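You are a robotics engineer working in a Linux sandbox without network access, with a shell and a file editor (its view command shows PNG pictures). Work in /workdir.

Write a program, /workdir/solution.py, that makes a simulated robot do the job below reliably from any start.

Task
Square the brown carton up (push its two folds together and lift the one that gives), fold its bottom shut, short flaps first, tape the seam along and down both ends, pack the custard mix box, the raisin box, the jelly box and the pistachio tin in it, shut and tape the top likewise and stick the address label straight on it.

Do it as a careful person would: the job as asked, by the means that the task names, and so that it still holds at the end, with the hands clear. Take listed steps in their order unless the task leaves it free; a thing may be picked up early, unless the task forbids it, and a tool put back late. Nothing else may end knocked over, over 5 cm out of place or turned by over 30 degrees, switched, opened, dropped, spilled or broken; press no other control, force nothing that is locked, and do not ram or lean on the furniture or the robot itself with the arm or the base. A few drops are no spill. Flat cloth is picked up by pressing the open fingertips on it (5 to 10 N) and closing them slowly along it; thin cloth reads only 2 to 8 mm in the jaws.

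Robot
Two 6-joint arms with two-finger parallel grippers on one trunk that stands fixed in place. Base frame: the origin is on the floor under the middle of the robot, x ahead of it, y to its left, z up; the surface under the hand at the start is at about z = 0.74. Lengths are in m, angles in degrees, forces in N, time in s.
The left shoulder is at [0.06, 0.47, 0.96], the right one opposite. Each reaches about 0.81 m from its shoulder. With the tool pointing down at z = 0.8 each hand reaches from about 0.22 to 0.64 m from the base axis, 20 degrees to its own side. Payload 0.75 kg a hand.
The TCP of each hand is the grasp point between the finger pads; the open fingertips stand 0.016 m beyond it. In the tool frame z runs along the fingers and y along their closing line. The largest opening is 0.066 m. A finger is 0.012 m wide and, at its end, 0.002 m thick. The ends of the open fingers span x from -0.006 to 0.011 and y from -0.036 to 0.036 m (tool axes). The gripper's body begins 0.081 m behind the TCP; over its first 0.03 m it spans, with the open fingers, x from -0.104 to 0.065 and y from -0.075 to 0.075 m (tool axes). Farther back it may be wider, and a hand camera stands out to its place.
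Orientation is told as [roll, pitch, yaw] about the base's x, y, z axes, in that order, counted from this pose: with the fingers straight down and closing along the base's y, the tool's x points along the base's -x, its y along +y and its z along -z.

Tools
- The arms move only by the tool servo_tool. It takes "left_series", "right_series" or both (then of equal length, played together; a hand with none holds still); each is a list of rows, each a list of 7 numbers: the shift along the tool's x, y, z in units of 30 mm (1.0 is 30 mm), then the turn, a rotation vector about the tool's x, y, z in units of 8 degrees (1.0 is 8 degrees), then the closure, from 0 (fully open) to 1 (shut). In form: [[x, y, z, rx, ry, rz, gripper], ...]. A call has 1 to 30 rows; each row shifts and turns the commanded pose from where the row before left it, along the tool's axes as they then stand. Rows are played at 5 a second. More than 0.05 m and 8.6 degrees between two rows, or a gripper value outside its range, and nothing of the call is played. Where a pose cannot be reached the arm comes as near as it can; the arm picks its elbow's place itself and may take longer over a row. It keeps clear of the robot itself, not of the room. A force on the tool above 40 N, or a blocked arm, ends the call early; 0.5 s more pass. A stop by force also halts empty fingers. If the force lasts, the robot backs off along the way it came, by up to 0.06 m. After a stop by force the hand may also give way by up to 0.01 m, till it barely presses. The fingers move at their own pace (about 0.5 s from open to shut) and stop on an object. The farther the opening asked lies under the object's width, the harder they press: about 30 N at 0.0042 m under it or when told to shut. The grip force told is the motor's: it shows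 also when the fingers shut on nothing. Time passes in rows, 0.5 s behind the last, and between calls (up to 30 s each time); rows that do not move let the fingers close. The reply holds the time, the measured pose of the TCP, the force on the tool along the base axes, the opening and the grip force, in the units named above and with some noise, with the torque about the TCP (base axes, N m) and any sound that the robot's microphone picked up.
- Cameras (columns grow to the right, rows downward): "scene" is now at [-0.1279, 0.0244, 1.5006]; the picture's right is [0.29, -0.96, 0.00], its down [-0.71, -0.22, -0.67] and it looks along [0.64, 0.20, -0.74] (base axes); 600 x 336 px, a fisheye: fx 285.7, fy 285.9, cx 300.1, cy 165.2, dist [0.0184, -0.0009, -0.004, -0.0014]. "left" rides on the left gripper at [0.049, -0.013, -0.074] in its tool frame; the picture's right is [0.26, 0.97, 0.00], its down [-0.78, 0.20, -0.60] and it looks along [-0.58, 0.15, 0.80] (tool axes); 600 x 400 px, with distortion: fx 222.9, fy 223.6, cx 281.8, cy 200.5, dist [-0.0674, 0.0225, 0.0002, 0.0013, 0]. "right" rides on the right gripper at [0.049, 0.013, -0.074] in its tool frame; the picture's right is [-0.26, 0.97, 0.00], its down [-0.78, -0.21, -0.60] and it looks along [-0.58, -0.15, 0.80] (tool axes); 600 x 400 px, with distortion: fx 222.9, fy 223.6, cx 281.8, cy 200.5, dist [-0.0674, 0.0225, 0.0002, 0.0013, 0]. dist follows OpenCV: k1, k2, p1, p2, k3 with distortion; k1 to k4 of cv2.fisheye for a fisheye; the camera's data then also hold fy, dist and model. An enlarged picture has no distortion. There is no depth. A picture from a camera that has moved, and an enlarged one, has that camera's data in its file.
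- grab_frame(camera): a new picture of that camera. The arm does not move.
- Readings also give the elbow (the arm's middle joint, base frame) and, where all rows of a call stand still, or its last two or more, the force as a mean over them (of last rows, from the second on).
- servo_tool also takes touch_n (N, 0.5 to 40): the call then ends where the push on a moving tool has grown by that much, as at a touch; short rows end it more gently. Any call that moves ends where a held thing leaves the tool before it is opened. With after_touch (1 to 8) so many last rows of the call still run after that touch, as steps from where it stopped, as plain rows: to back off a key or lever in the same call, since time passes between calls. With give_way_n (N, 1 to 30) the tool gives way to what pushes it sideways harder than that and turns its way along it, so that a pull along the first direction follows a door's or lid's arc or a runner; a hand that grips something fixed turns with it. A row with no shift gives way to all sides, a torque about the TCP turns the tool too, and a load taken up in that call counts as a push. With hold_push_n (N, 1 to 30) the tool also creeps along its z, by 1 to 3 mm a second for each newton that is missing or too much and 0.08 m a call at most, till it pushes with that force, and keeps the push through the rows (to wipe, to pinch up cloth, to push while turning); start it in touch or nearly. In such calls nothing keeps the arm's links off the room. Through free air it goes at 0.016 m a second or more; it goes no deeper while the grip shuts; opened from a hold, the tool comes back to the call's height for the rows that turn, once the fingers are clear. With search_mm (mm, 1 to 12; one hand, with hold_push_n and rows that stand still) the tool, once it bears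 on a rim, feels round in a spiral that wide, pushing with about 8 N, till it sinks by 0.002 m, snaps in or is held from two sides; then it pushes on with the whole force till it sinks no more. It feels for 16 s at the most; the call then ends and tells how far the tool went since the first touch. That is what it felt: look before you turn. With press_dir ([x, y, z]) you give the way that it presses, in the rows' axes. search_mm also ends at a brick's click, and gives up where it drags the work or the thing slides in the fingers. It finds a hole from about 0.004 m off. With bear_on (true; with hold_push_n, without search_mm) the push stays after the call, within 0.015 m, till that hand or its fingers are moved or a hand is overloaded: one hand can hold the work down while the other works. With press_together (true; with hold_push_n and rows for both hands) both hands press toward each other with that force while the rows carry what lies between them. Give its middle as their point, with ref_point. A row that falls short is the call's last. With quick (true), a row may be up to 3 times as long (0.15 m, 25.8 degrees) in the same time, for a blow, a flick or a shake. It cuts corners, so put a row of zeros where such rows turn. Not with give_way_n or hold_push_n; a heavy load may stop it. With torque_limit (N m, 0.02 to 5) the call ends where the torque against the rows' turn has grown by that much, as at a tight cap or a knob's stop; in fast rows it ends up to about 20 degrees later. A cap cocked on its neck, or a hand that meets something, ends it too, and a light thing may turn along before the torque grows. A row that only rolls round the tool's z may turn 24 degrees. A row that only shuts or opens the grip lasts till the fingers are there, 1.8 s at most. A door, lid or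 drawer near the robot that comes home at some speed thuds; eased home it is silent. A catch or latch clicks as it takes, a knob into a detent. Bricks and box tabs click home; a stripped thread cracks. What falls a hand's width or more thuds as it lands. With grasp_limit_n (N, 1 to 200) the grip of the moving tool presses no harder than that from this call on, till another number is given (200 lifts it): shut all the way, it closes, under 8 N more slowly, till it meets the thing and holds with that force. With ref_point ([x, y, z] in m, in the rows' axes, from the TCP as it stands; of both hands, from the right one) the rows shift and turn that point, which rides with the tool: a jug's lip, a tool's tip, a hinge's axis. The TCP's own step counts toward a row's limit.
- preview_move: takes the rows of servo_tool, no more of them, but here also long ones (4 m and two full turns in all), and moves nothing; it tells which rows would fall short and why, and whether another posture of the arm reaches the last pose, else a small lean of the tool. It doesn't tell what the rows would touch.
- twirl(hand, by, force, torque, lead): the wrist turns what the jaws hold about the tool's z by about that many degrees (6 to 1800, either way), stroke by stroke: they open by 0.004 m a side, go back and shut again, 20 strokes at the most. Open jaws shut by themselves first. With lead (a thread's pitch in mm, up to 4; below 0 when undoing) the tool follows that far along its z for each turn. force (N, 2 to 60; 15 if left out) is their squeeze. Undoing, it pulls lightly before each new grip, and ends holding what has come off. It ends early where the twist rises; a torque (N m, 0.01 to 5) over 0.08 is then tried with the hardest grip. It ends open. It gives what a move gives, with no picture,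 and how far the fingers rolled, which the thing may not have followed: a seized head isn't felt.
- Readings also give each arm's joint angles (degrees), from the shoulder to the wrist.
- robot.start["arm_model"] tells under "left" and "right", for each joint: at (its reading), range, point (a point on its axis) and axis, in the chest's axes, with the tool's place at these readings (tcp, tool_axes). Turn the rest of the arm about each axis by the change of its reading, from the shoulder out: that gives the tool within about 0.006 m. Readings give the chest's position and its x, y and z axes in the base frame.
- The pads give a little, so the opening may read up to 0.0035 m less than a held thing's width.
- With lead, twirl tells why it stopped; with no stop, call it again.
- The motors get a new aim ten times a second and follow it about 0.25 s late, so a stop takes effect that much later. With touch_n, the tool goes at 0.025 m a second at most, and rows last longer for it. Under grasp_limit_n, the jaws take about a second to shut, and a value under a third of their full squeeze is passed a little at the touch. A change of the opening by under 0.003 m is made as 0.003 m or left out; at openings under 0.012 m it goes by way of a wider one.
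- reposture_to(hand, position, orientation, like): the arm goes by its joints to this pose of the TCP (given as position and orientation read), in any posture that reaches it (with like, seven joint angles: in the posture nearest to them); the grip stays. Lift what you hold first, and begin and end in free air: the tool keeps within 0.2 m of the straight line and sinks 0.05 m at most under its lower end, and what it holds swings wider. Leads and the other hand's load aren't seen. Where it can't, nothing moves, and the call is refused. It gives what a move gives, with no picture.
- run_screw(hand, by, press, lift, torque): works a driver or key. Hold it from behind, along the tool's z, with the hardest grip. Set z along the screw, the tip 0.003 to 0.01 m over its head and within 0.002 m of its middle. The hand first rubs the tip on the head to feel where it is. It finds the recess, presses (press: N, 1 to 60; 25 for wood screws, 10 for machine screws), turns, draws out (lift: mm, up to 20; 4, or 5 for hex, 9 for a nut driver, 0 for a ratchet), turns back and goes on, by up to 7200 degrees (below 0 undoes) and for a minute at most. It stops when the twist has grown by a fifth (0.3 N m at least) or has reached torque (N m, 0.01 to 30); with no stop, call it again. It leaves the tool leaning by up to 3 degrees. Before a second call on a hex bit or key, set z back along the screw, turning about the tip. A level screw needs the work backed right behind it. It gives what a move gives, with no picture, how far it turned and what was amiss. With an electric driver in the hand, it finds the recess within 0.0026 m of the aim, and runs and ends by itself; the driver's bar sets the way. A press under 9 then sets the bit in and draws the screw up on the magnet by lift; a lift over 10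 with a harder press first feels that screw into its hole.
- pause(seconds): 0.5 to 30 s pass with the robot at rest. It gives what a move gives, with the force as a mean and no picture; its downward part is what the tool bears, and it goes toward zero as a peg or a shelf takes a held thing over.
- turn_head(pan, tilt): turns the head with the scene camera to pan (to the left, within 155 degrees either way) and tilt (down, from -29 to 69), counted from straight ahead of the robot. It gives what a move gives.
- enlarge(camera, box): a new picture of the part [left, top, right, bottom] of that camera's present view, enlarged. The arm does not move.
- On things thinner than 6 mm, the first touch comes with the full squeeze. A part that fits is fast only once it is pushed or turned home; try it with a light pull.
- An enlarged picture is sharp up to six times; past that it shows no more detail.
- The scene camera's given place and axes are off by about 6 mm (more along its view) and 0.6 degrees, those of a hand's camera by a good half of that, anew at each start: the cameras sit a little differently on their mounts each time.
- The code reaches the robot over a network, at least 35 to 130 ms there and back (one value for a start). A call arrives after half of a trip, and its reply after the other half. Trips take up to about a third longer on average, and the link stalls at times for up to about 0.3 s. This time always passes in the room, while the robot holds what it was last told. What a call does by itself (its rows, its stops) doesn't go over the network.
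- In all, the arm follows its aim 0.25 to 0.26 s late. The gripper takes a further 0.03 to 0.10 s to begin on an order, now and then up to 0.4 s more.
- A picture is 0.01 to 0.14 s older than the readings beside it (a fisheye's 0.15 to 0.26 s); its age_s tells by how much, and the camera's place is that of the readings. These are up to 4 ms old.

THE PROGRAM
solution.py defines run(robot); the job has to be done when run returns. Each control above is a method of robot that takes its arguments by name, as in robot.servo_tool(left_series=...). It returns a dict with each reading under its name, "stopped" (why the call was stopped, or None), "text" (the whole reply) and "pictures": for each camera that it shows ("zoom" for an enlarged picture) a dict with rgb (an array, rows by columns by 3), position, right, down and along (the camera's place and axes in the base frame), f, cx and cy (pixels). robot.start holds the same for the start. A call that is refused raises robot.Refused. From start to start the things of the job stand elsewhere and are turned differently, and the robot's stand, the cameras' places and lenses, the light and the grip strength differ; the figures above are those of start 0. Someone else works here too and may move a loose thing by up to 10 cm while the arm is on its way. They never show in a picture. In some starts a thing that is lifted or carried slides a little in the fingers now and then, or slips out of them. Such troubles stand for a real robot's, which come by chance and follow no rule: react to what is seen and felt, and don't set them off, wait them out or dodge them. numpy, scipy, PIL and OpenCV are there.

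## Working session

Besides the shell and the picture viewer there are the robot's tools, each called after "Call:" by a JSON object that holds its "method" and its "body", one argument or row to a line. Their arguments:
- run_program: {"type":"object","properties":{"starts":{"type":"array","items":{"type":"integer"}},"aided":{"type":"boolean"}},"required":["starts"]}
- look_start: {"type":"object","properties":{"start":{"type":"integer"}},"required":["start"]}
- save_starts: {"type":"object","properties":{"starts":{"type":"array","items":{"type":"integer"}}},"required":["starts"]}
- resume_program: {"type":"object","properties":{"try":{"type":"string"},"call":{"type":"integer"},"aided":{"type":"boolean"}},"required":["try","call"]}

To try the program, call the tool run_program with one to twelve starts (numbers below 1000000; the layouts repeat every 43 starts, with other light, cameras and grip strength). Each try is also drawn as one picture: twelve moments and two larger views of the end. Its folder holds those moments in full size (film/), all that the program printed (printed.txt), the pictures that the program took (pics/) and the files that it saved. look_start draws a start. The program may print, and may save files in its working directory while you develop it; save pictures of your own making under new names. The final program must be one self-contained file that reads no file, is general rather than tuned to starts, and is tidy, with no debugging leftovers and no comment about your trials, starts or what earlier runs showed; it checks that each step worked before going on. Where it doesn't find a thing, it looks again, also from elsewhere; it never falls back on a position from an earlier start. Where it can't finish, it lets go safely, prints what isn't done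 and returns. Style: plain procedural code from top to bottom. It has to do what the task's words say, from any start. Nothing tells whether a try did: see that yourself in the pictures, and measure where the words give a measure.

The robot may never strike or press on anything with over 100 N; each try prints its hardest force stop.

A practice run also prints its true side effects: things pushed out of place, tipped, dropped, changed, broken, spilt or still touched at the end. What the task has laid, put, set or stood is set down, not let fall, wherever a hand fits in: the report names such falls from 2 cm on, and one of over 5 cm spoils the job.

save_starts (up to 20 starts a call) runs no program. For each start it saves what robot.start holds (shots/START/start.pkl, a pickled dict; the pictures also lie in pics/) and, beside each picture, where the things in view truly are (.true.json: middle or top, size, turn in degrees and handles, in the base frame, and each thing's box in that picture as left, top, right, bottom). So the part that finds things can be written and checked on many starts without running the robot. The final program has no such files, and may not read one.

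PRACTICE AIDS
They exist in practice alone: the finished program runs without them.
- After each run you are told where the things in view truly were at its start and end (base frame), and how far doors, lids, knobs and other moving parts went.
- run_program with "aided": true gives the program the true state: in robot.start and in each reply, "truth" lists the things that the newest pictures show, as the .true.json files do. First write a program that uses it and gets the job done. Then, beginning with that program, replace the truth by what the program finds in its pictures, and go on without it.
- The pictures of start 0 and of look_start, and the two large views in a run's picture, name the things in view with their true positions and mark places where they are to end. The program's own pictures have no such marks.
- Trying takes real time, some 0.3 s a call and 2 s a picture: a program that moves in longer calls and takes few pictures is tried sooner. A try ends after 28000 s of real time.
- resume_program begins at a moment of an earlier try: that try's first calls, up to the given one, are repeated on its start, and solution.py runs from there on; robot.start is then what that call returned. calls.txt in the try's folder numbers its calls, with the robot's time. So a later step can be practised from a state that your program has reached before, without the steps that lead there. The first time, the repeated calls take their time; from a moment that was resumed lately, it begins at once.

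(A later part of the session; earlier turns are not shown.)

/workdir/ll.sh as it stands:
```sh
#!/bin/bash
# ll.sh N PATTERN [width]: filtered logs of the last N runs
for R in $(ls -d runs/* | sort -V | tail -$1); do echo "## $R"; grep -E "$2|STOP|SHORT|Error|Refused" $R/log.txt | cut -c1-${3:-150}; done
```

Call:
{"method": "run_program", "body": {
  "starts": [3,4,6,7,8,14,10,11,12,13,16,18],
  "aided": true
}}

```text
start 3: the program ran to its end; ended at 1225 s after 629 calls; force stops 0; side effects: none; picture: runs/089_start3/film.png
truly, at the start (base frame, m): brown carton middle [0.451, -0.134, 0.742], turned -98.0 degrees; custard mix box middle [0.338, 0.095, 0.771], turned -87.0 degrees; brown carton inside top [0.404, -0.127, 0.818], turned -98.0 degrees; raisin box middle [0.448, 0.09, 0.765], turned -87.0 degrees; jelly box middle [0.448, 0.21, 0.764], turned -3.0 degrees; pistachio tin middle [0.338, 0.22, 0.771], turned -90.0 degrees; address label middle [0.653, 0.081, 0.815], turned -124.0 degrees; goods board middle [0.398, 0.15, 0.745], turned -90.0 degrees; brown carton left bottom flap middle [0.369, -0.092, 0.748], turned to 0.0 degrees (shut 90.0, open 0.0); brown carton front bottom flap middle [0.361, -0.121, 0.742], turned to 0.0 degrees (shut 90.0, open 0.0); brown carton left wall middle [0.455, -0.105, 0.748], turned to 2.0 degrees (shut 90.0, open 0.0); brown carton back bottom flap middle [0.339, -0.269, 0.751], turned to 0.0 degrees (shut 90.0, open 0.0); brown carton back wall middle [0.429, -0.283, 0.751], turned to 178.0 degrees (shut 90.0, open 0.0); brown carton left top flap middle [0.542, -0.117, 0.748], turned to 0.0 degrees (shut 90.0, open 0.0); brown carton front top flap middle [0.541, -0.148, 0.742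], turned to 0.0 degrees (shut 90.0, open 0.0); brown carton back top flap middle [0.519, -0.296, 0.751], turned to 0.0 degrees (shut 90.0, open 0.0)
truly, at the end (base frame, m): brown carton middle [0.44, -0.171, 0.795], turned -61.0 degrees; raisin box middle [0.351, -0.169, 0.805], turned 119.0 degrees; address label middle [0.348, -0.226, 0.85], turned -151.0 degrees; red tape gun middle [0.465, -0.595, 0.769], turned 21.0 degrees; brown carton right wall middle [0.424, -0.302, 0.795], turned to 89.4 degrees (shut 90.0, open 0.0); brown carton right top flap middle [0.406, -0.269, 0.844], turned to 89.9 degrees (shut 90.0, open 0.0); brown carton back top flap middle [0.34, -0.228, 0.848], turned to 90.2 degrees (shut 90.0, open 0.0); goods board middle [0.398, 0.15, 0.745], turned -90.0 degrees; brown carton back wall middle [0.306, -0.246, 0.795], turned to 90.6 degrees (shut 90.0, open 0.0)
truly, parts that move: brown carton left bottom flap turns from 90 (shut) to 0 (open) degrees: 0 at the start, 0 to 103.5 on the way, 89.7 at the end; brown carton front bottom flap turns from 90 (shut) to 0 (open) degrees: 0 at the start, -3.9 to 90.4 on the way, 90 at the end; brown carton left wall turns from 90 (shut) to 0 (open) degrees: 2 at the start, 2 to 134.4 on the way, 89.4 at the end; brown carton back bottom flap turns from 90 (shut) to 0 (open) degrees: 0 at the start, -10.9 to 90.3 on the way, 90 at the end; brown carton back wall turns from 90 (shut) to 0 (open) degrees: 178 at the start, 45.6 to 178 on the way, 90.6 at the end; brown carton left top flap turns from 90 (shut) to 0 (open) degrees: 0 at the start, -11.3 to 105.8 on the way, 89.9 at the end; brown carton front top flap turns from 90 (shut) to 0 (open) degrees: 0 at the start, -29.3 to 90.3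 on the way, 90.2 at the end; brown carton back top flap turns from 90 (shut) to 0 (open) degrees: 0 at the start, -50.5 to 90.3 on the way, 90.2 at the end

start 4: the program ran to its end; ended at 476 s after 235 calls; force stops 0; side effects: none; picture: runs/089_start4/film.png
truly, at the start (base frame, m): brown carton middle [0.403, -0.134, 0.742], turned -84.0 degrees; custard mix box middle [0.323, 0.081, 0.771], turned -92.0 degrees; brown carton inside top [0.356, -0.139, 0.818], turned -84.0 degrees; raisin box middle [0.432, 0.066, 0.765], turned -92.0 degrees; jelly box middle [0.443, 0.186, 0.764], turned -8.0 degrees; pistachio tin middle [0.334, 0.206, 0.771], turned -95.0 degrees; address label middle [0.628, 0.099, 0.815], turned -86.0 degrees; brown carton left bottom flap middle [0.313, -0.113, 0.748], turned to 0.0 degrees (shut 90.0, open 0.0); brown carton front bottom flap middle [0.312, -0.144, 0.742], turned to 0.0 degrees (shut 90.0, open 0.0); brown carton left wall middle [0.4, -0.104, 0.748], turned to 2.0 degrees (shut 90.0, open 0.0); brown carton left top flap middle [0.487, -0.095, 0.748], turned to 0.0 degrees (shut 90.0, open 0.0); brown carton front top flap middle [0.494, -0.125, 0.742], turned to 0.0 degrees (shut 90.0, open 0.0); brown carton back bottom flap middle [0.328, -0.293, 0.751], turned to 0.0 degrees (shut 90.0, open 0.0); brown carton back wall middle [0.419, -0.283, 0.751], turned to 178.0 degrees (shut 90.0, open 0.0); goods board middle [0.388, 0.131, 0.745], turned -95.0 degrees; brown carton back top flap middle [0.51, -0.274, 0.751], turned to 0.0 degrees (shut 90.0, open 0.0)
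truly, at the end (base frame, m): brown carton middle [0.352, -0.156, 0.742], turned -86.0 degrees; brown carton inside top [0.305, -0.159, 0.818], turned -86.0 degrees; address label middle [0.628, 0.099, 0.815], turned -86.0 degrees; red tape gun middle [0.502, -0.519, 0.769], turned 32.0 degrees; brown carton right bottom flap middle [0.276, -0.323, 0.793], turned to 0.0 degrees (shut 90.0, open 0.0); brown carton right wall middle [0.363, -0.318, 0.793], turned to 42.1 degrees (shut 90.0, open 0.0); brown carton back bottom flap middle [0.268, -0.273, 0.846], turned to 0.4 degrees (shut 90.0, open 0.0); brown carton back wall middle [0.359, -0.267, 0.846], turned to 137.9 degrees (shut 90.0, open 0.0); brown carton right top flap middle [0.45, -0.312, 0.793], turned to 0.0 degrees (shut 90.0, open 0.0); brown carton back top flap middle [0.451, -0.261, 0.846], turned to 0.4 degrees (shut 90.0, open 0.0)
truly, parts that move: brown carton left bottom flap turns from 90 (shut) to 0 (open) degrees: 0 at the start, 0 to 0.4 on the way, 0.4 at the end; brown carton front bottom flap turns from 90 (shut) to 0 (open) degrees: 0 at the start, 0 to 0 on the way, 0 at the end; brown carton left wall turns from 90 (shut) to 0 (open) degrees: 2 at the start, 2 to 96.9 on the way, 42.1 at the end; brown carton left top flap turns from 90 (shut) to 0 (open) degrees: 0 at the start, 0 to 0.4 on the way, 0.4 at the end; brown carton front top flap turns from 90 (shut) to 0 (open) degrees: 0 at the start, 0 to 0.3 on the way, 0.3 at the end; brown carton back bottom flap turns from 90 (shut) to 0 (open) degrees: 0 at the start, 0 to 0.5 on the way, 0.4 at the end; brown carton back wall turns from 90 (shut) to 0 (open) degrees: 178 at the start, 83.1 to 178 on the way, 137.9 at the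 end; brown carton back top flap turns from 90 (shut) to 0 (open) degrees: 0 at the start, 0 to 0.5 on the way, 0.4 at the end

start 6: the program ran to its end; ended at 1181 s after 625 calls; force stops 0; side effects: none; picture: runs/089_start6/film.png
truly, at the start (base frame, m): brown carton middle [0.381, -0.045, 0.742], turned -79.0 degrees; custard mix box middle [0.405, 0.32, 0.771], turned 113.0 degrees; brown carton inside top [0.335, -0.054, 0.818], turned -79.0 degrees; raisin box middle [0.3, 0.287, 0.765], turned 113.0 degrees; jelly box middle [0.341, 0.174, 0.764], turned -163.0 degrees; pistachio tin middle [0.448, 0.203, 0.771], turned 110.0 degrees; address label middle [0.615, 0.106, 0.815], turned -97.0 degrees; goods board middle [0.367, 0.248, 0.745], turned 110.0 degrees; brown carton left bottom flap middle [0.29, -0.032, 0.748], turned to 0.0 degrees (shut 90.0, open 0.0); brown carton front bottom flap middle [0.292, -0.063, 0.742], turned to 0.0 degrees (shut 90.0, open 0.0); brown carton left wall middle [0.375, -0.015, 0.748], turned to 2.0 degrees (shut 90.0, open 0.0); brown carton back bottom flap middle [0.321, -0.21, 0.751], turned to 0.0 degrees (shut 90.0, open 0.0); brown carton left top flap middle [0.461, 0.002, 0.748], turned to 0.0 degrees (shut 90.0, open 0.0); brown carton back wall middle [0.411, -0.192, 0.751], turned to 178.0 degrees (shut 90.0, open 0.0); brown carton front top flap middle [0.471, -0.027, 0.742], turned to 0.0 degrees (shut 90.0, open 0.0); brown carton back top flap middle [0.5, -0.174, 0.751], turned to 0.0 degrees (shut 90.0, open 0.0)
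truly, at the end (base frame, m): brown carton middle [0.437, -0.185, 0.795], turned -61.0 degrees; raisin box middle [0.345, -0.181, 0.805], turned -61.0 degrees; address label middle [0.34, -0.239, 0.85], turned -151.0 degrees; red tape gun middle [0.471, -0.521, 0.769], turned 1.0 degrees; goods board middle [0.367, 0.248, 0.745], turned 110.0 degrees; brown carton right top flap middle [0.404, -0.283, 0.844], turned to 89.9 degrees (shut 90.0, open 0.0); brown carton right wall middle [0.422, -0.316, 0.795], turned to 89.5 degrees (shut 90.0, open 0.0); brown carton back top flap middle [0.337, -0.243, 0.848], turned to 90.2 degrees (shut 90.0, open 0.0); brown carton back wall middle [0.303, -0.262, 0.795], turned to 90.5 degrees (shut 90.0, open 0.0)
truly, parts that move: brown carton left bottom flap turns from 90 (shut) to 0 (open) degrees: 0 at the start, 0 to 96.2 on the way, 89.7 at the end; brown carton front bottom flap turns from 90 (shut) to 0 (open) degrees: 0 at the start, -4.8 to 90.3 on the way, 90 at the end; brown carton left wall turns from 90 (shut) to 0 (open) degrees: 2 at the start, 2 to 133.8 on the way, 89.5 at the end; brown carton back bottom flap turns from 90 (shut) to 0 (open) degrees: 0 at the start, -11 to 90.3 on the way, 90 at the end; brown carton left top flap turns from 90 (shut) to 0 (open) degrees: 0 at the start, -5.1 to 103.1 on the way, 89.9 at the end; brown carton back wall turns from 90 (shut) to 0 (open) degrees: 178 at the start, 46.2 to 178 on the way, 90.5 at the end; brown carton front top flap turns from 90 (shut) to 0 (open) degrees: 0 at the start, -42.7 to 90.3 on the way, 90.2 at the end; brown carton back top flap turns from 90 (shut) to 0 (open) degrees: 0 at the start, -52.1 to 90.3 on the way, 90.2 at the end

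start 7: the program ran to its end; ended at 869 s after 443 calls; force stops 0; side effects: kit powder on the floor; kit powder was dropped, not set down; custard mix box was let fall 95 cm into its place; picture: runs/089_start7/film.png
truly, at the start (base frame, m): brown carton middle [0.398, -0.175, 0.742], turned -98.0 degrees; custard mix box middle [0.35, 0.13, 0.771], turned -105.0 degrees; brown carton inside top [0.351, -0.169, 0.818], turned -98.0 degrees; raisin box middle [0.453, 0.09, 0.765], turned -105.0 degrees; jelly box middle [0.491, 0.204, 0.764], turned -21.0 degrees; pistachio tin middle [0.389, 0.248, 0.771], turned -108.0 degrees; address label middle [0.64, 0.063, 0.815], turned -98.0 degrees; goods board middle [0.424, 0.163, 0.745], turned -108.0 degrees; brown carton left bottom flap middle [0.315, -0.133, 0.748], turned to 0.0 degrees (shut 90.0, open 0.0); brown carton front bottom flap middle [0.308, -0.163, 0.742], turned to 0.0 degrees (shut 90.0, open 0.0); brown carton left wall middle [0.402, -0.145, 0.748], turned to 2.0 degrees (shut 90.0, open 0.0); brown carton left top flap middle [0.489, -0.157, 0.748], turned to 0.0 degrees (shut 90.0, open 0.0); brown carton back bottom flap middle [0.287, -0.311, 0.751], turned to 0.0 degrees (shut 90.0, open 0.0); brown carton front top flap middle [0.488, -0.187, 0.742], turned to 0.0 degrees (shut 90.0, open 0.0); brown carton back wall middle [0.378, -0.324, 0.751], turned to 178.0 degrees (shut 90.0, open 0.0); brown carton back top flap middle [0.468, -0.336, 0.751], turned to 0.0 degrees (shut 90.0, open 0.0)
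truly, at the end (base frame, m): brown carton middle [0.442, -0.177, 0.795], turned -56.0 degrees; custard mix box middle [0.333, 0.5, 0.021], turned 0.0 degrees; raisin box middle [0.453, 0.09, 0.765], turned -105.0 degrees; jelly box middle [0.491, 0.204, 0.764], turned -21.0 degrees; address label middle [0.64, 0.063, 0.815], turned -98.0 degrees; red tape gun middle [0.448, -0.55, 0.769], turned 1.0 degrees; brown carton right top flap middle [0.438, -0.309, 0.882], turned to 0.2 degrees (shut 90.0, open 0.0); brown carton back top flap middle [0.301, -0.273, 0.882], turned to -27.0 degrees (shut 90.0, open 0.0); brown carton right wall middle [0.438, -0.309, 0.795], turned to 89.6 degrees (shut 90.0, open 0.0); brown carton back wall middle [0.315, -0.263, 0.795], turned to 90.4 degrees (shut 90.0, open 0.0); goods board middle [0.424, 0.163, 0.745], turned -108.0 degrees
truly, parts that move: brown carton left bottom flap turns from 90 (shut) to 0 (open) degrees: 0 at the start, 0 to 98.3 on the way, 89.8 at the end; brown carton front bottom flap turns from 90 (shut) to 0 (open) degrees: 0 at the start, -2.5 to 90.3 on the way, 90.1 at the end; brown carton left wall turns from 90 (shut) to 0 (open) degrees: 2 at the start, 2 to 135 on the way, 89.6 at the end; brown carton left top flap turns from 90 (shut) to 0 (open) degrees: 0 at the start, 0 to 0.3 on the way, 0.3 at the end; brown carton back bottom flap turns from 90 (shut) to 0 (open) degrees: 0 at the start, -12 to 90.3 on the way, 90.1 at the end; brown carton front top flap turns from 90 (shut) to 0 (open) degrees: 0 at the start, -49.8 to 2.2 on the way, -27.1 at the end; brown carton back wall turns from 90 (shut) to 0 (open) degrees: 178 at the start, 45 to 178 on the way, 90.4 at the end; brown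 carton back top flap turns from 90 (shut) to 0 (open) degrees: 0 at the start, -49.5 to 9.5 on the way, -27 at the end

start 8: the program ran to its end; ended at 1333 s after 713 calls; force stops 0; side effects: none; picture: runs/089_start8/film.png
truly, at the start (base frame, m): brown carton middle [0.468, -0.031, 0.742], turned -76.0 degrees; custard mix box middle [0.509, 0.286, 0.771], turned 63.0 degrees; brown carton inside top [0.422, -0.042, 0.818], turned -76.0 degrees; raisin box middle [0.417, 0.346, 0.765], turned 63.0 degrees; jelly box middle [0.356, 0.242, 0.764], turned 147.0 degrees; pistachio tin middle [0.446, 0.178, 0.771], turned 60.0 degrees; address label middle [0.648, 0.207, 0.815], turned -75.0 degrees; goods board middle [0.43, 0.269, 0.745], turned 60.0 degrees; brown carton left bottom flap middle [0.376, -0.022, 0.748], turned to 0.0 degrees (shut 90.0, open 0.0); brown carton front bottom flap middle [0.379, -0.052, 0.742], turned to 0.0 degrees (shut 90.0, open 0.0); brown carton back bottom flap middle [0.414, -0.198, 0.751], turned to 0.0 degrees (shut 90.0, open 0.0); brown carton left wall middle [0.461, -0.002, 0.748], turned to 2.0 degrees (shut 90.0, open 0.0); brown carton back wall middle [0.503, -0.177, 0.751], turned to 178.0 degrees (shut 90.0, open 0.0); label feeder middle [0.674, 0.213, 0.777], turned -75.0 degrees; brown carton left top flap middle [0.546, 0.019, 0.748], turned to 0.0 degrees (shut 90.0, open 0.0); brown carton front top flap middle [0.557, -0.01, 0.742], turned to 0.0 degrees (shut 90.0, open 0.0)
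truly, at the end (base frame, m): brown carton middle [0.436, -0.164, 0.795], turned -54.0 degrees; raisin box middle [0.348, -0.173, 0.805], turned 125.0 degrees; address label middle [0.35, -0.23, 0.85], turned -144.0 degrees; goods board middle [0.43, 0.269, 0.745], turned 60.0 degrees; red tape gun middle [0.568, -0.468, 0.769], turned 12.0 degrees; brown carton right top flap middle [0.414, -0.264, 0.844], turned to 89.9 degrees (shut 90.0, open 0.0); brown carton right wall middle [0.436, -0.296, 0.795], turned to 90.0 degrees (shut 90.0, open 0.0); brown carton back top flap middle [0.342, -0.231, 0.848], turned to 90.2 degrees (shut 90.0, open 0.0); brown carton back wall middle [0.311, -0.253, 0.795], turned to 90.0 degrees (shut 90.0, open 0.0)
truly, parts that move: brown carton left bottom flap turns from 90 (shut) to 0 (open) degrees: 0 at the start, 0 to 102 on the way, 89.7 at the end; brown carton front bottom flap turns from 90 (shut) to 0 (open) degrees: 0 at the start, -4.4 to 90.3 on the way, 90 at the end; brown carton back bottom flap turns from 90 (shut) to 0 (open) degrees: 0 at the start, -10.8 to 90.3 on the way, 90 at the end; brown carton left wall turns from 90 (shut) to 0 (open) degrees: 2 at the start, 2 to 133.8 on the way, 90 at the end; brown carton back wall turns from 90 (shut) to 0 (open) degrees: 178 at the start, 46.2 to 178 on the way, 90 at the end; brown carton left top flap turns from 90 (shut) to 0 (open) degrees: 0 at the start, -0.6 to 99.9 on the way, 89.9 at the end; brown carton front top flap turns from 90 (shut) to 0 (open) degrees: 0 at the start, -51.7 to 90.3 on the way, 90.2 at the end; brown carton back top flap turns from 90 (shut) to 0 (open) degrees: 0 at the start, -57.1 to 90.3 on the way, 90.2 at the end

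start 14: the program ran to its end; ended at 1082 s after 621 calls; force stops 0; side effects: none; picture: runs/089_start14/film.png
truly, at the start (base frame, m): custard mix box middle [0.311, 0.326, 0.771], turned -169.0 degrees; brown carton inside top [0.351, -0.057, 0.818], turned 7.0 degrees; raisin box middle [0.321, 0.217, 0.765], turned -169.0 degrees; jelly box middle [0.44, 0.234, 0.764], turned -85.0 degrees; pistachio tin middle [0.434, 0.344, 0.771], turned -172.0 degrees; address label middle [0.619, 0.224, 0.815], turned -114.0 degrees; brown carton left wall middle [0.315, -0.014, 0.748], turned to 2.0 degrees (shut 90.0, open 0.0); brown carton left bottom flap middle [0.326, -0.101, 0.748], turned to 0.0 degrees (shut 90.0, open 0.0); brown carton front bottom flap middle [0.356, -0.101, 0.742], turned to 0.0 degrees (shut 90.0, open 0.0); brown carton left top flap middle [0.305, 0.073, 0.748], turned to 0.0 degrees (shut 90.0, open 0.0); brown carton front top flap middle [0.334, 0.08, 0.742], turned to 0.0 degrees (shut 90.0, open 0.0); goods board middle [0.374, 0.275, 0.745], turned -172.0 degrees; brown carton back wall middle [0.494, 0.007, 0.751], turned to 178.0 degrees (shut 90.0, open 0.0); brown carton back bottom flap middle [0.505, -0.083, 0.751], turned to 0.0 degrees (shut 90.0, open 0.0); brown carton back top flap middle [0.483, 0.098, 0.751], turned to 0.0 degrees (shut 90.0, open 0.0); label feeder middle [0.643, 0.213, 0.777], turned -114.0 degrees
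truly, at the end (base frame, m): brown carton middle [0.334, -0.27, 0.869], turned -46.0 degrees; custard mix box middle [0.311, 0.326, 0.771], turned -169.0 degrees; brown carton inside top [0.389, -0.217, 0.916], turned -46.0 degrees; raisin box middle [0.321, 0.217, 0.765], turned -169.0 degrees; jelly box middle [0.44, 0.234, 0.764], turned -85.0 degrees; pistachio tin middle [0.434, 0.344, 0.771], turned -172.0 degrees; address label middle [0.619, 0.224, 0.815], turned -114.0 degrees; goods board middle [0.374, 0.275, 0.745], turned -172.0 degrees; red tape gun middle [0.446, -0.464, 0.769], turned 34.0 degrees; brown carton right wall middle [0.463, -0.294, 0.869], turned to 90.5 degrees (shut 90.0, open 0.0); brown carton front top flap middle [0.334, -0.27, 0.778], turned to 1.2 degrees (shut 90.0, open 0.0); brown carton right top flap middle [0.462, -0.294, 0.782], turned to -0.1 degrees (shut 90.0, open 0.0)
truly, parts that move: brown carton left wall turns from 90 (shut) to 0 (open) degrees: 2 at the start, 2 to 135 on the way, 90.5 at the end; brown carton left bottom flap turns from 90 (shut) to 0 (open) degrees: 0 at the start, 0 to 90 on the way, 90 at the end; brown carton front bottom flap turns from 90 (shut) to 0 (open) degrees: 0 at the start, -6.1 to 90.3 on the way, 90.2 at the end; brown carton left top flap turns from 90 (shut) to 0 (open) degrees: 0 at the start, 0 to 0.4 on the way, 0.3 at the end; brown carton front top flap turns from 90 (shut) to 0 (open) degrees: 0 at the start, -3 to 1.5 on the way, 1.2 at the end; brown carton back wall turns from 90 (shut) to 0 (open) degrees: 178 at the start, 45 to 178 on the way, 89.5 at the end; brown carton back bottom flap turns from 90 (shut) to 0 (open) degrees: 0 at the start, -9.7 to 90.3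 on the way, 90.3 at the end; brown carton back top flap turns from 90 (shut) to 0 (open) degrees: 0 at the start, -0.9 to 3.3 on the way, -0.3 at the end

start 10: the program ran to its end; ended at 967 s after 511 calls; force stops 0; side effects: kit nuts on the floor; kit nuts was dropped, not set down; picture: runs/089_start10/film.png
truly, at the start (base frame, m): brown carton middle [0.441, -0.085, 0.742], turned -109.0 degrees; custard mix box middle [0.288, 0.145, 0.771], turned -87.0 degrees; brown carton inside top [0.397, -0.07, 0.818], turned -109.0 degrees; raisin box middle [0.398, 0.14, 0.765], turned -87.0 degrees; jelly box middle [0.398, 0.26, 0.764], turned -3.0 degrees; pistachio tin middle [0.288, 0.27, 0.771], turned -90.0 degrees; address label middle [0.572, 0.15, 0.815], turned -90.0 degrees; goods board middle [0.348, 0.2, 0.745], turned -90.0 degrees; brown carton left bottom flap middle [0.368, -0.028, 0.748], turned to 0.0 degrees (shut 90.0, open 0.0); brown carton front bottom flap middle [0.355, -0.055, 0.742], turned to 0.0 degrees (shut 90.0, open 0.0); label feeder middle [0.598, 0.15, 0.777], turned -90.0 degrees; brown carton back bottom flap middle [0.307, -0.197, 0.751], turned to 0.0 degrees (shut 90.0, open 0.0); brown carton left wall middle [0.451, -0.056, 0.748], turned to 2.0 degrees (shut 90.0, open 0.0); brown carton back wall middle [0.393, -0.227, 0.751], turned to 178.0 degrees (shut 90.0, open 0.0); brown carton left top flap middle [0.534, -0.084, 0.748], turned to 0.0 degrees (shut 90.0, open 0.0); brown carton front top flap middle [0.528, -0.114, 0.742], turned to 0.0 degrees (shut 90.0, open 0.0)
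truly, at the end (base frame, m): brown carton middle [0.441, -0.167, 0.795], turned -59.0 degrees; custard mix box middle [0.4, -0.249, 0.768], turned -59.0 degrees; brown carton inside top [0.375, -0.206, 0.748], turned -59.0 degrees; raisin box middle [0.398, 0.14, 0.765], turned -87.0 degrees; jelly box middle [0.398, 0.26, 0.764], turned -3.0 degrees; address label middle [0.572, 0.15, 0.815], turned -90.0 degrees; red tape gun middle [0.47, -0.486, 0.769], turned 11.0 degrees; brown carton right top flap middle [0.43, -0.298, 0.882], turned to 0.0 degrees (shut 90.0, open 0.0); goods board middle [0.348, 0.2, 0.745], turned -90.0 degrees; brown carton back top flap middle [0.292, -0.257, 0.88], turned to -32.4 degrees (shut 90.0, open 0.0); brown carton right wall middle [0.43, -0.298, 0.795], turned to 89.4 degrees (shut 90.0, open 0.0)
truly, parts that move: brown carton left bottom flap turns from 90 (shut) to 0 (open) degrees: 0 at the start, 0 to 100.5 on the way, 89.7 at the end; brown carton front bottom flap turns from 90 (shut) to 0 (open) degrees: 0 at the start, -4.6 to 90.3 on the way, 90 at the end; brown carton back bottom flap turns from 90 (shut) to 0 (open) degrees: 0 at the start, -11.2 to 90.3 on the way, 90 at the end; brown carton left wall turns from 90 (shut) to 0 (open) degrees: 2 at the start, 2 to 133.2 on the way, 89.4 at the end; brown carton back wall turns from 90 (shut) to 0 (open) degrees: 178 at the start, 46.8 to 178 on the way, 90.6 at the end; brown carton left top flap turns from 90 (shut) to 0 (open) degrees: 0 at the start, -5.7 to 0.3 on the way, 0.3 at the end; brown carton front top flap turns from 90 (shut) to 0 (open) degrees: 0 at the start, -46.4 to 0.9 on the way, -9.3 at the end; brown carton right bottom flap turns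 from 90 (shut) to 0 (open) degrees: -0 at the start, -0 to 95.7 on the way, 89.7 at the end

start 11: the program ran to its end; ended at 1173 s after 619 calls; force stops 0; side effects: none; picture: runs/089_start11/film.png
truly, at the start (base frame, m): custard mix box middle [0.288, 0.095, 0.771], turned -87.0 degrees; brown carton inside top [0.406, -0.123, 0.818], turned -104.0 degrees; raisin box middle [0.398, 0.09, 0.765], turned -87.0 degrees; jelly box middle [0.398, 0.21, 0.764], turned -3.0 degrees; pistachio tin middle [0.288, 0.22, 0.771], turned -90.0 degrees; address label middle [0.571, 0.067, 0.815], turned -70.0 degrees; brown carton back bottom flap middle [0.328, -0.258, 0.751], turned to 0.0 degrees (shut 90.0, open 0.0); brown carton back wall middle [0.417, -0.28, 0.751], turned to 178.0 degrees (shut 90.0, open 0.0); brown carton front bottom flap middle [0.363, -0.112, 0.742], turned to 0.0 degrees (shut 90.0, open 0.0); brown carton left bottom flap middle [0.374, -0.084, 0.748], turned to 0.0 degrees (shut 90.0, open 0.0); brown carton left wall middle [0.459, -0.105, 0.748], turned to 2.0 degrees (shut 90.0, open 0.0); brown carton back top flap middle [0.505, -0.301, 0.751], turned to 0.0 degrees (shut 90.0, open 0.0); brown carton front top flap middle [0.541, -0.156, 0.742], turned to 0.0 degrees (shut 90.0, open 0.0); brown carton left top flap middle [0.544, -0.125, 0.748], turned to 0.0 degrees (shut 90.0, open 0.0); goods board middle [0.348, 0.15, 0.745], turned -90.0 degrees; label feeder middle [0.595, 0.076, 0.777], turned -70.0 degrees
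truly, at the end (base frame, m): brown carton middle [0.435, -0.176, 0.795], turned -56.0 degrees; raisin box middle [0.347, -0.179, 0.805], turned 124.0 degrees; address label middle [0.345, -0.236, 0.85], turned -146.0 degrees; red tape gun middle [0.477, -0.543, 0.769], turned 36.0 degrees; brown carton right top flap middle [0.409, -0.275, 0.844], turned to 89.9 degrees (shut 90.0, open 0.0); brown carton right wall middle [0.43, -0.307, 0.795], turned to 90.4 degrees (shut 90.0, open 0.0); brown carton back top flap middle [0.338, -0.239, 0.848], turned to 90.2 degrees (shut 90.0, open 0.0); brown carton back wall middle [0.307, -0.261, 0.795], turned to 89.6 degrees (shut 90.0, open 0.0); goods board middle [0.348, 0.15, 0.745], turned -90.0 degrees
truly, parts that move: brown carton back bottom flap turns from 90 (shut) to 0 (open) degrees: 0 at the start, -9.5 to 90.3 on the way, 90 at the end; brown carton back wall turns from 90 (shut) to 0 (open) degrees: 178 at the start, 45 to 178 on the way, 89.6 at the end; brown carton front bottom flap turns from 90 (shut) to 0 (open) degrees: 0 at the start, -3.1 to 90.3 on the way, 90 at the end; brown carton left bottom flap turns from 90 (shut) to 0 (open) degrees: 0 at the start, 0 to 97 on the way, 89.7 at the end; brown carton left wall turns from 90 (shut) to 0 (open) degrees: 2 at the start, 2 to 135 on the way, 90.4 at the end; brown carton back top flap turns from 90 (shut) to 0 (open) degrees: 0 at the start, -51.9 to 90.3 on the way, 90.2 at the end; brown carton front top flap turns from 90 (shut) to 0 (open) degrees: 0 at the start, -40.7 to 90.3 on the way, 90.2 at the end; brown carton left top flap turns from 90 (shut) to 0 (open) degrees: 0 at the start, 0 to 99.2 on the way, 89.9 at the end

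start 12: the program ran to its end; ended at 1246 s after 624 calls; force stops 0; side effects: none; picture: runs/089_start12/film.png
truly, at the start (base frame, m): brown carton middle [0.424, -0.077, 0.742], turned -96.0 degrees; custard mix box middle [0.291, 0.18, 0.771], turned -95.0 degrees; brown carton inside top [0.377, -0.073, 0.818], turned -96.0 degrees; raisin box middle [0.399, 0.161, 0.765], turned -95.0 degrees; jelly box middle [0.415, 0.28, 0.764], turned -11.0 degrees; pistachio tin middle [0.307, 0.304, 0.771], turned -98.0 degrees; address label middle [0.545, 0.141, 0.815], turned -83.0 degrees; brown carton left bottom flap middle [0.34, -0.039, 0.748], turned to 0.0 degrees (shut 90.0, open 0.0); brown carton front bottom flap middle [0.333, -0.068, 0.742], turned to 0.0 degrees (shut 90.0, open 0.0); brown carton left wall middle [0.427, -0.047, 0.748], turned to 2.0 degrees (shut 90.0, open 0.0); brown carton back bottom flap middle [0.319, -0.217, 0.751], turned to 0.0 degrees (shut 90.0, open 0.0); brown carton back wall middle [0.409, -0.226, 0.751], turned to 178.0 degrees (shut 90.0, open 0.0); goods board middle [0.358, 0.227, 0.745], turned -98.0 degrees; brown carton left top flap middle [0.514, -0.056, 0.748], turned to 0.0 degrees (shut 90.0, open 0.0); brown carton front top flap middle [0.515, -0.086, 0.742], turned to 0.0 degrees (shut 90.0, open 0.0); brown carton back top flap middle [0.5, -0.235, 0.751], turned to 0.0 degrees (shut 90.0, open 0.0)
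truly, at the end (base frame, m): brown carton middle [0.424, -0.175, 0.795], turned -56.0 degrees; raisin box middle [0.335, -0.182, 0.805], turned 123.0 degrees; address label middle [0.334, -0.237, 0.85], turned -145.0 degrees; red tape gun middle [0.448, -0.518, 0.769], turned 3.0 degrees; goods board middle [0.358, 0.227, 0.745], turned -98.0 degrees; brown carton right top flap middle [0.399, -0.275, 0.844], turned to 89.8 degrees (shut 90.0, open 0.0); brown carton right wall middle [0.42, -0.307, 0.795], turned to 89.5 degrees (shut 90.0, open 0.0); brown carton back top flap middle [0.329, -0.24, 0.848], turned to 90.2 degrees (shut 90.0, open 0.0); brown carton back wall middle [0.297, -0.262, 0.795], turned to 90.5 degrees (shut 90.0, open 0.0)
truly, parts that move: brown carton left bottom flap turns from 90 (shut) to 0 (open) degrees: 0 at the start, 0 to 96.9 on the way, 89.7 at the end; brown carton front bottom flap turns from 90 (shut) to 0 (open) degrees: 0 at the start, -5.5 to 90.3 on the way, 90 at the end; brown carton left wall turns from 90 (shut) to 0 (open) degrees: 2 at the start, 2 to 133.5 on the way, 89.5 at the end; brown carton back bottom flap turns from 90 (shut) to 0 (open) degrees: 0 at the start, -11.9 to 90.3 on the way, 90 at the end; brown carton back wall turns from 90 (shut) to 0 (open) degrees: 178 at the start, 46.5 to 178 on the way, 90.5 at the end; brown carton left top flap turns from 90 (shut) to 0 (open) degrees: 0 at the start, 0 to 104.3 on the way, 89.8 at the end; brown carton front top flap turns from 90 (shut) to 0 (open) degrees: 0 at the start, -54.9 to 90.3 on the way, 90.1 at the end; brown carton back top flap turns from 90 (shut) to 0 (open) degrees: 0 at the start, -50.6 to 90.3 on the way, 90.2 at the end

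start 13: the program ran to its end; ended at 1249 s after 660 calls; force stops 0; side effects: none; picture: runs/089_start13/film.png
truly, at the start (base frame, m): custard mix box middle [0.311, 0.177, 0.771], turned -86.0 degrees; brown carton inside top [0.348, -0.043, 0.818], turned -76.0 degrees; raisin box middle [0.421, 0.174, 0.765], turned -86.0 degrees; jelly box middle [0.419, 0.294, 0.764], turned -2.0 degrees; pistachio tin middle [0.309, 0.302, 0.771], turned -89.0 degrees; address label middle [0.632, 0.216, 0.815], turned -97.0 degrees; goods board middle [0.37, 0.233, 0.745], turned -89.0 degrees; brown carton left bottom flap middle [0.301, -0.023, 0.748], turned to 0.0 degrees (shut 90.0, open 0.0); brown carton front bottom flap middle [0.305, -0.053, 0.742], turned to 0.0 degrees (shut 90.0, open 0.0); brown carton left wall middle [0.386, -0.002, 0.748], turned to 2.0 degrees (shut 90.0, open 0.0); brown carton back bottom flap middle [0.34, -0.199, 0.751], turned to 0.0 degrees (shut 90.0, open 0.0); label feeder middle [0.658, 0.213, 0.777], turned -97.0 degrees; brown carton back wall middle [0.429, -0.177, 0.751], turned to 178.0 degrees (shut 90.0, open 0.0); brown carton left top flap middle [0.471, 0.018, 0.748], turned to 0.0 degrees (shut 90.0, open 0.0); brown carton front top flap middle [0.482, -0.01, 0.742], turned to 0.0 degrees (shut 90.0, open 0.0); brown carton back top flap middle [0.518, -0.156, 0.751], turned to 0.0 degrees (shut 90.0, open 0.0)
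truly, at the end (base frame, m): brown carton middle [0.441, -0.165, 0.795], turned -58.0 degrees; raisin box middle [0.351, -0.166, 0.805], turned 121.0 degrees; address label middle [0.35, -0.221, 0.85], turned -147.0 degrees; goods board middle [0.37, 0.233, 0.745], turned -89.0 degrees; red tape gun middle [0.544, -0.481, 0.769], turned -15.0 degrees; brown carton right top flap middle [0.412, -0.264, 0.844], turned to 89.9 degrees (shut 90.0, open 0.0); brown carton right wall middle [0.432, -0.296, 0.795], turned to 89.6 degrees (shut 90.0, open 0.0); brown carton back top flap middle [0.343, -0.227, 0.848], turned to 90.2 degrees (shut 90.0, open 0.0); brown carton back wall middle [0.311, -0.247, 0.795], turned to 90.4 degrees (shut 90.0, open 0.0)
truly, parts that move: brown carton left bottom flap turns from 90 (shut) to 0 (open) degrees: 0 at the start, 0 to 100.9 on the way, 89.7 at the end; brown carton front bottom flap turns from 90 (shut) to 0 (open) degrees: 0 at the start, -4.3 to 90.3 on the way, 90 at the end; brown carton left wall turns from 90 (shut) to 0 (open) degrees: 2 at the start, 2 to 133.9 on the way, 89.6 at the end; brown carton back bottom flap turns from 90 (shut) to 0 (open) degrees: 0 at the start, -10.2 to 90.3 on the way, 90 at the end; brown carton back wall turns from 90 (shut) to 0 (open) degrees: 178 at the start, 46.1 to 178 on the way, 90.4 at the end; brown carton left top flap turns from 90 (shut) to 0 (open) degrees: 0 at the start, -5.4 to 104.2 on the way, 89.9 at the end; brown carton front top flap turns from 90 (shut) to 0 (open) degrees: 0 at the start, -43.5 to 90.3 on the way, 90.2 at the end; brown carton back top flap turns from 90 (shut) to 0 (open) degrees: 0 at the start, -60.9 to 90.3 on the way, 90.2 at the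 end

start 16: the program ran to its end; ended at 427 s after 198 calls; force stops 0; side effects: none; picture: runs/089_start16/film.png
truly, at the start (base frame, m): brown carton middle [0.391, -0.053, 0.742], turned -94.0 degrees; custard mix box middle [0.425, 0.294, 0.771], turned 86.0 degrees; brown carton inside top [0.344, -0.049, 0.818], turned -94.0 degrees; raisin box middle [0.317, 0.312, 0.765], turned 86.0 degrees; jelly box middle [0.302, 0.193, 0.764], turned 170.0 degrees; pistachio tin middle [0.41, 0.17, 0.771], turned 83.0 degrees; address label middle [0.621, 0.13, 0.815], turned -79.0 degrees; brown carton left bottom flap middle [0.306, -0.016, 0.748], turned to 0.0 degrees (shut 90.0, open 0.0); brown carton left wall middle [0.393, -0.023, 0.748], turned to 2.0 degrees (shut 90.0, open 0.0); brown carton front bottom flap middle [0.3, -0.046, 0.742], turned to 0.0 degrees (shut 90.0, open 0.0); brown carton back wall middle [0.38, -0.202, 0.751], turned to 178.0 degrees (shut 90.0, open 0.0); brown carton back bottom flap middle [0.289, -0.196, 0.751], turned to 0.0 degrees (shut 90.0, open 0.0); brown carton left top flap middle [0.48, -0.029, 0.748], turned to 0.0 degrees (shut 90.0, open 0.0); brown carton front top flap middle [0.482, -0.059, 0.742], turned to 0.0 degrees (shut 90.0, open 0.0); brown carton back top flap middle [0.471, -0.209, 0.751], turned to 0.0 degrees (shut 90.0, open 0.0); goods board middle [0.359, 0.247, 0.745], turned 83.0 degrees
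truly, at the end (base frame, m): brown carton middle [0.393, -0.015, 0.742], turned -95.0 degrees; brown carton inside top [0.346, -0.01, 0.818], turned -95.0 degrees; jelly box middle [0.302, 0.193, 0.764], turned 170.0 degrees; pistachio tin middle [0.41, 0.17, 0.771], turned 83.0 degrees; address label middle [0.621, 0.13, 0.815], turned -79.0 degrees; red tape gun middle [0.453, -0.524, 0.769], turned 6.0 degrees; goods board middle [0.359, 0.247, 0.745], turned 83.0 degrees
truly, parts that move: brown carton left bottom flap turns from 90 (shut) to 0 (open) degrees: 0 at the start, -0.4 to 0.1 on the way, -0.4 at the end; brown carton left wall turns from 90 (shut) to 0 (open) degrees: 2 at the start, 2 to 71.8 on the way, 19.9 at the end; brown carton front bottom flap turns from 90 (shut) to 0 (open) degrees: 0 at the start, 0 to 1.1 on the way, 1.1 at the end; brown carton back wall turns from 90 (shut) to 0 (open) degrees: 178 at the start, 108.2 to 178 on the way, 160.1 at the end; brown carton back bottom flap turns from 90 (shut) to 0 (open) degrees: 0 at the start, 0 to 0.4 on the way, 0.4 at the end; brown carton left top flap turns from 90 (shut) to 0 (open) degrees: 0 at the start, -0.3 to 0.1 on the way, -0.3 at the end; brown carton front top flap turns from 90 (shut) to 0 (open) degrees: 0 at the start, 0 to 1 on the way, 1 at the end; brown carton back top flap turns from 90 (shut) to 0 (open) degrees: 0 at the start, 0 to 0.4 on the way, 0.4 at the end

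start 18: the program ran to its end; ended at 1360 s after 756 calls; force stops 0; side effects: none; picture: runs/089_start18/film.png
truly, at the start (base frame, m): custard mix box middle [0.297, 0.206, 0.771], turned -88.0 degrees; brown carton inside top [0.259, -0.037, 0.818], turned -101.0 degrees; raisin box middle [0.407, 0.199, 0.765], turned -88.0 degrees; jelly box middle [0.409, 0.319, 0.764], turned -4.0 degrees; pistachio tin middle [0.299, 0.331, 0.771], turned -91.0 degrees; address label middle [0.524, 0.19, 0.815], turned -81.0 degrees; brown carton left wall middle [0.311, -0.017, 0.748], turned to 2.0 degrees (shut 90.0, open 0.0); brown carton left bottom flap middle [0.225, 0.0, 0.748], turned to 0.0 degrees (shut 90.0, open 0.0); brown carton front bottom flap middle [0.216, -0.029, 0.742], turned to 0.0 degrees (shut 90.0, open 0.0); brown carton left top flap middle [0.397, -0.033, 0.748], turned to 0.0 degrees (shut 90.0, open 0.0); brown carton front top flap middle [0.395, -0.064, 0.742], turned to 0.0 degrees (shut 90.0, open 0.0); goods board middle [0.358, 0.26, 0.745], turned -91.0 degrees; brown carton back wall middle [0.277, -0.193, 0.751], turned to 178.0 degrees (shut 90.0, open 0.0); brown carton back bottom flap middle [0.187, -0.176, 0.751], turned to 0.0 degrees (shut 90.0, open 0.0); label feeder middle [0.55, 0.194, 0.777], turned -81.0 degrees; brown carton back top flap middle [0.367, -0.211, 0.751], turned to 0.0 degrees (shut 90.0, open 0.0)
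truly, at the end (base frame, m): brown carton middle [0.441, -0.166, 0.795], turned -58.0 degrees; raisin box middle [0.351, -0.166, 0.805], turned 122.0 degrees; address label middle [0.348, -0.223, 0.85], turned -148.0 degrees; red tape gun middle [0.372, -0.489, 0.769], turned 16.0 degrees; goods board middle [0.358, 0.26, 0.745], turned -91.0 degrees; brown carton right top flap middle [0.413, -0.265, 0.844], turned to 89.9 degrees (shut 90.0, open 0.0); brown carton right wall middle [0.433, -0.298, 0.795], turned to 89.7 degrees (shut 90.0, open 0.0); brown carton back top flap middle [0.344, -0.228, 0.848], turned to 90.2 degrees (shut 90.0, open 0.0)
truly, parts that move: brown carton left wall turns from 90 (shut) to 0 (open) degrees: 2 at the start, 2 to 135 on the way, 89.7 at the end; brown carton left bottom flap turns from 90 (shut) to 0 (open) degrees: 0 at the start, 0 to 102.9 on the way, 89.7 at the end; brown carton front bottom flap turns from 90 (shut) to 0 (open) degrees: 0 at the start, -2.7 to 90.3 on the way, 90 at the end; brown carton left top flap turns from 90 (shut) to 0 (open) degrees: 0 at the start, -5.3 to 100.6 on the way, 89.9 at the end; brown carton front top flap turns from 90 (shut) to 0 (open) degrees: 0 at the start, -38.9 to 90.3 on the way, 90.2 at the end; brown carton back wall turns from 90 (shut) to 0 (open) degrees: 178 at the start, 45 to 178 on the way, 90.3 at the end; brown carton back bottom flap turns from 90 (shut) to 0 (open) degrees: 0 at the start, -10.7 to 90.3 on the way, 90 at the end; brown carton back top flap turns from 90 (shut) to 0 (open) degrees: 0 at the start, -59.4 to 90.3 on the way, 90.2 at the end
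```

```bash
cd /workdir; ./ll.sh 12 'TROUBLE|GAVE|END|^LAB' 200
```

```text
## runs/089_start3
LAB uvz=-3,-29,110 yaw=1 tilt=0 z=[0.85, 0.85] c=372,-210
== END [629] t=1224.2
## runs/089_start4
TROUBLE [95] square the carton up: the fold does not give square_up:995<open_carton:1734<attempt:1826
TROUBLE [167] square the carton up: the carton is not to be seen find:655<find_carton:840<open_carton:1738<attempt:1826
TROUBLE [195] square the carton up: the left hand cannot reach [ 0.402 -0.235  0.865] swing:291<carry_flat:901<lay_ready:946<open_carton:1733<attempt:1826
TROUBLE [223] square the carton up: the left hand cannot reach [ 0.402 -0.235  0.865] swing:291<carry_flat:901<lay_ready:946<open_carton:1733<attempt:1826
GAVE UP
## runs/089_start6
STOP 390 stopped in row 2 (left hand): the force on the tool changed by as much as was asked; the commanded pose now li
TROUBLE [390] pack the jelly box: the jelly box has not come down in its place set_down:1538<hand_over:1550<pack:1591<attempt:1826
LAB uvz=1,-33,110 yaw=0 tilt=0 z=[0.85, 0.85] c=369,-224
== END [625] t=1180.8
## runs/089_start7
STOP 344 stopped in row 2 (left hand): the force on the tool changed by as much as was asked; the commanded pose now li
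TROUBLE [344] pack the custard mix box: the custard mix box has not come down in its place set_down:1538<hand_over:1550<pack:1591<attempt:1826
TROUBLE [348] draw the left hand back: the left hand cannot reach [ 0.29  -0.035  0.98 ] commands:212<play:225<move:271<let_go:1810<attempt:1826
TROUBLE [348] draw the left hand back: the left hand cannot reach [ 0.29  -0.035  0.98 ] commands:212<play:225<move:271<let_go:1810<attempt:1826
TROUBLE [348] draw the left hand back: the left hand cannot reach [ 0.29  -0.035  0.98 ] commands:212<play:225<move:271<let_go:1810<attempt:1826
TROUBLE [364] pack the custard mix box: the custard mix box is not to be seen find:655<take_goods:1507<pack:1590<attempt:1826
TROUBLE [400] pack the custard mix box: the custard mix box is not to be seen find:655<take_goods:1507<pack:1592<attempt:1826
TROUBLE [431] pack the custard mix box: the custard mix box is not to be seen find:655<take_goods:1507<pack:1592<attempt:1826
GAVE UP
## runs/089_start8
TROUBLE [338] stand the carton open: the long flaps do not stay open make_ready_for_packing:1784<attempt:1826
STOP 428 stopped in row 4 (right hand): the held thing left the tool; the commanded pose is now the measured one
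TROUBLE [428] pack the pistachio tin: a move was stopped in row 4 (right hand): the held thing left the tool; the commanded pose is now the measured one play:245<move:271<take_goods:1522<pack:1592<att
SHORT 548 [('left hand out of reach, approached as far as the arm can', "row 5 (row 5: the arm would meet the robot's body; short by 0.005 m and 0.0 degrees)")]
LAB uvz=7,-15,110 yaw=-1 tilt=0 z=[0.85, 0.85] c=366,-227
== END [713] t=1332.3
## runs/089_start10
TROUBLE [322] stand the carton open: the long flaps do not stay open make_ready_for_packing:1784<attempt:1826
STOP 418 stopped in row 2 (left hand): the force on the tool changed by as much as was asked; the commanded pose now li
TROUBLE [418] pack the pistachio tin: the pistachio tin has not come down in its place set_down:1538<hand_over:1550<pack:1591<attempt:1826
TROUBLE [422] draw the left hand back: the left hand cannot reach [ 0.291 -0.035  0.98 ] commands:212<play:225<move:271<let_go:1810<attempt:1826
TROUBLE [422] draw the left hand back: the left hand cannot reach [ 0.291 -0.035  0.98 ] commands:212<play:225<move:271<let_go:1810<attempt:1826
TROUBLE [422] draw the left hand back: the left hand cannot reach [ 0.291 -0.035  0.98 ] commands:212<play:225<move:271<let_go:1810<attempt:1826
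TROUBLE [438] pack the pistachio tin: the pistachio tin is not to be seen find:655<take_goods:1507<pack:1590<attempt:1826
STOP 447 stopped in row 2 (left hand): the force on the tool changed by as much as was asked; the commanded pose now li
TROUBLE [447] draw the left hand back: the pistachio tin has not come down in its place set_down:1538<hand_over:1550<let_go:1812<attempt:1826
TROUBLE [447] draw the left hand back: the left hand cannot reach [ 0.29  -0.036  0.98 ] commands:212<play:225<move:271<let_go:1810<attempt:1826
TROUBLE [447] draw the left hand back: the left hand cannot reach [ 0.29  -0.036  0.98 ] commands:212<play:225<move:271<let_go:1810<attempt:1826
TROUBLE [463] pack the pistachio tin: the pistachio tin is not to be seen find:655<take_goods:1507<pack:1590<attempt:1826
TROUBLE [499] pack the pistachio tin: the pistachio tin is not to be seen find:655<take_goods:1507<pack:1592<attempt:1826
GAVE UP
## runs/089_start11
STOP 580 stopped in row 4 (left hand): the force on the tool changed by as much as was asked; the commanded pose now li
LAB uvz=-1,-30,110 yaw=0 tilt=0 z=[0.85, 0.85] c=370,-219
== END [619] t=1172.0
## runs/089_start12
LAB uvz=-2,-30,110 yaw=2 tilt=0 z=[0.85, 0.85] c=358,-219
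== END [624] t=1245.3
## runs/089_start13
TROUBLE [316] stand the carton open: the long flaps do not stay open make_ready_for_packing:1784<attempt:1826
LAB uvz=-1,-29,110 yaw=2 tilt=0 z=[0.85, 0.85] c=374,-205
== END [660] t=1248.3
## runs/089_start14
TROUBLE [275] shut and tape the bottom: the tape does not stick to the end of the carton lay_on_end:1392<tape_left_end:1419<shut_and_tape:1756<attempt:1826
TROUBLE [386] shut and tape the bottom: the tape does not stick to the end of the carton lay_on_end:1392<tape_left_end:1419<shut_and_tape:1756<attempt:1826
TROUBLE [496] shut and tape the bottom: the tape does not stick to the end of the carton lay_on_end:1392<tape_left_end:1419<shut_and_tape:1756<attempt:1826
TROUBLE [606] shut and tape the bottom: the tape does not stick to the end of the carton lay_on_end:1392<tape_left_end:1419<shut_and_tape:1756<attempt:1826
GAVE UP
## runs/089_start16
TROUBLE [108] square the carton up: the carton is not to be seen find:655<find_carton:840<open_carton:1738<attempt:1826
TROUBLE [134] square the carton up: the carton is not to be seen find:655<find_thing:745<find_flat:871<lay_ready:942<open_carton:1733
TROUBLE [160] square the carton up: the carton is not to be seen find:655<find_thing:745<find_flat:871<lay_ready:942<open_carton:1733
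TROUBLE [186] square the carton up: the carton is not to be seen find:655<find_thing:745<find_flat:871<lay_ready:942<open_carton:1733
GAVE UP
## runs/089_start18
TROUBLE [277] turn the carton over: the carton has not tipped over turn_over:1774<attempt:1826
TROUBLE [373] stand the carton open: the long flaps do not stay open make_ready_for_packing:1784<attempt:1826
STOP 523 stopped in row 4 (right hand): the held thing left the tool; the commanded pose is now the measured one
TROUBLE [523] pack the jelly box: a move was stopped in row 4 (right hand): the held thing left the tool; the commanded pose is now the measured one play:245<move:271<take_goods:1522<pack:1592<attempt
LAB uvz=-3,-31,110 yaw=1 tilt=0 z=[0.85, 0.851] c=373,-204
== END [756] t=1359.1
```

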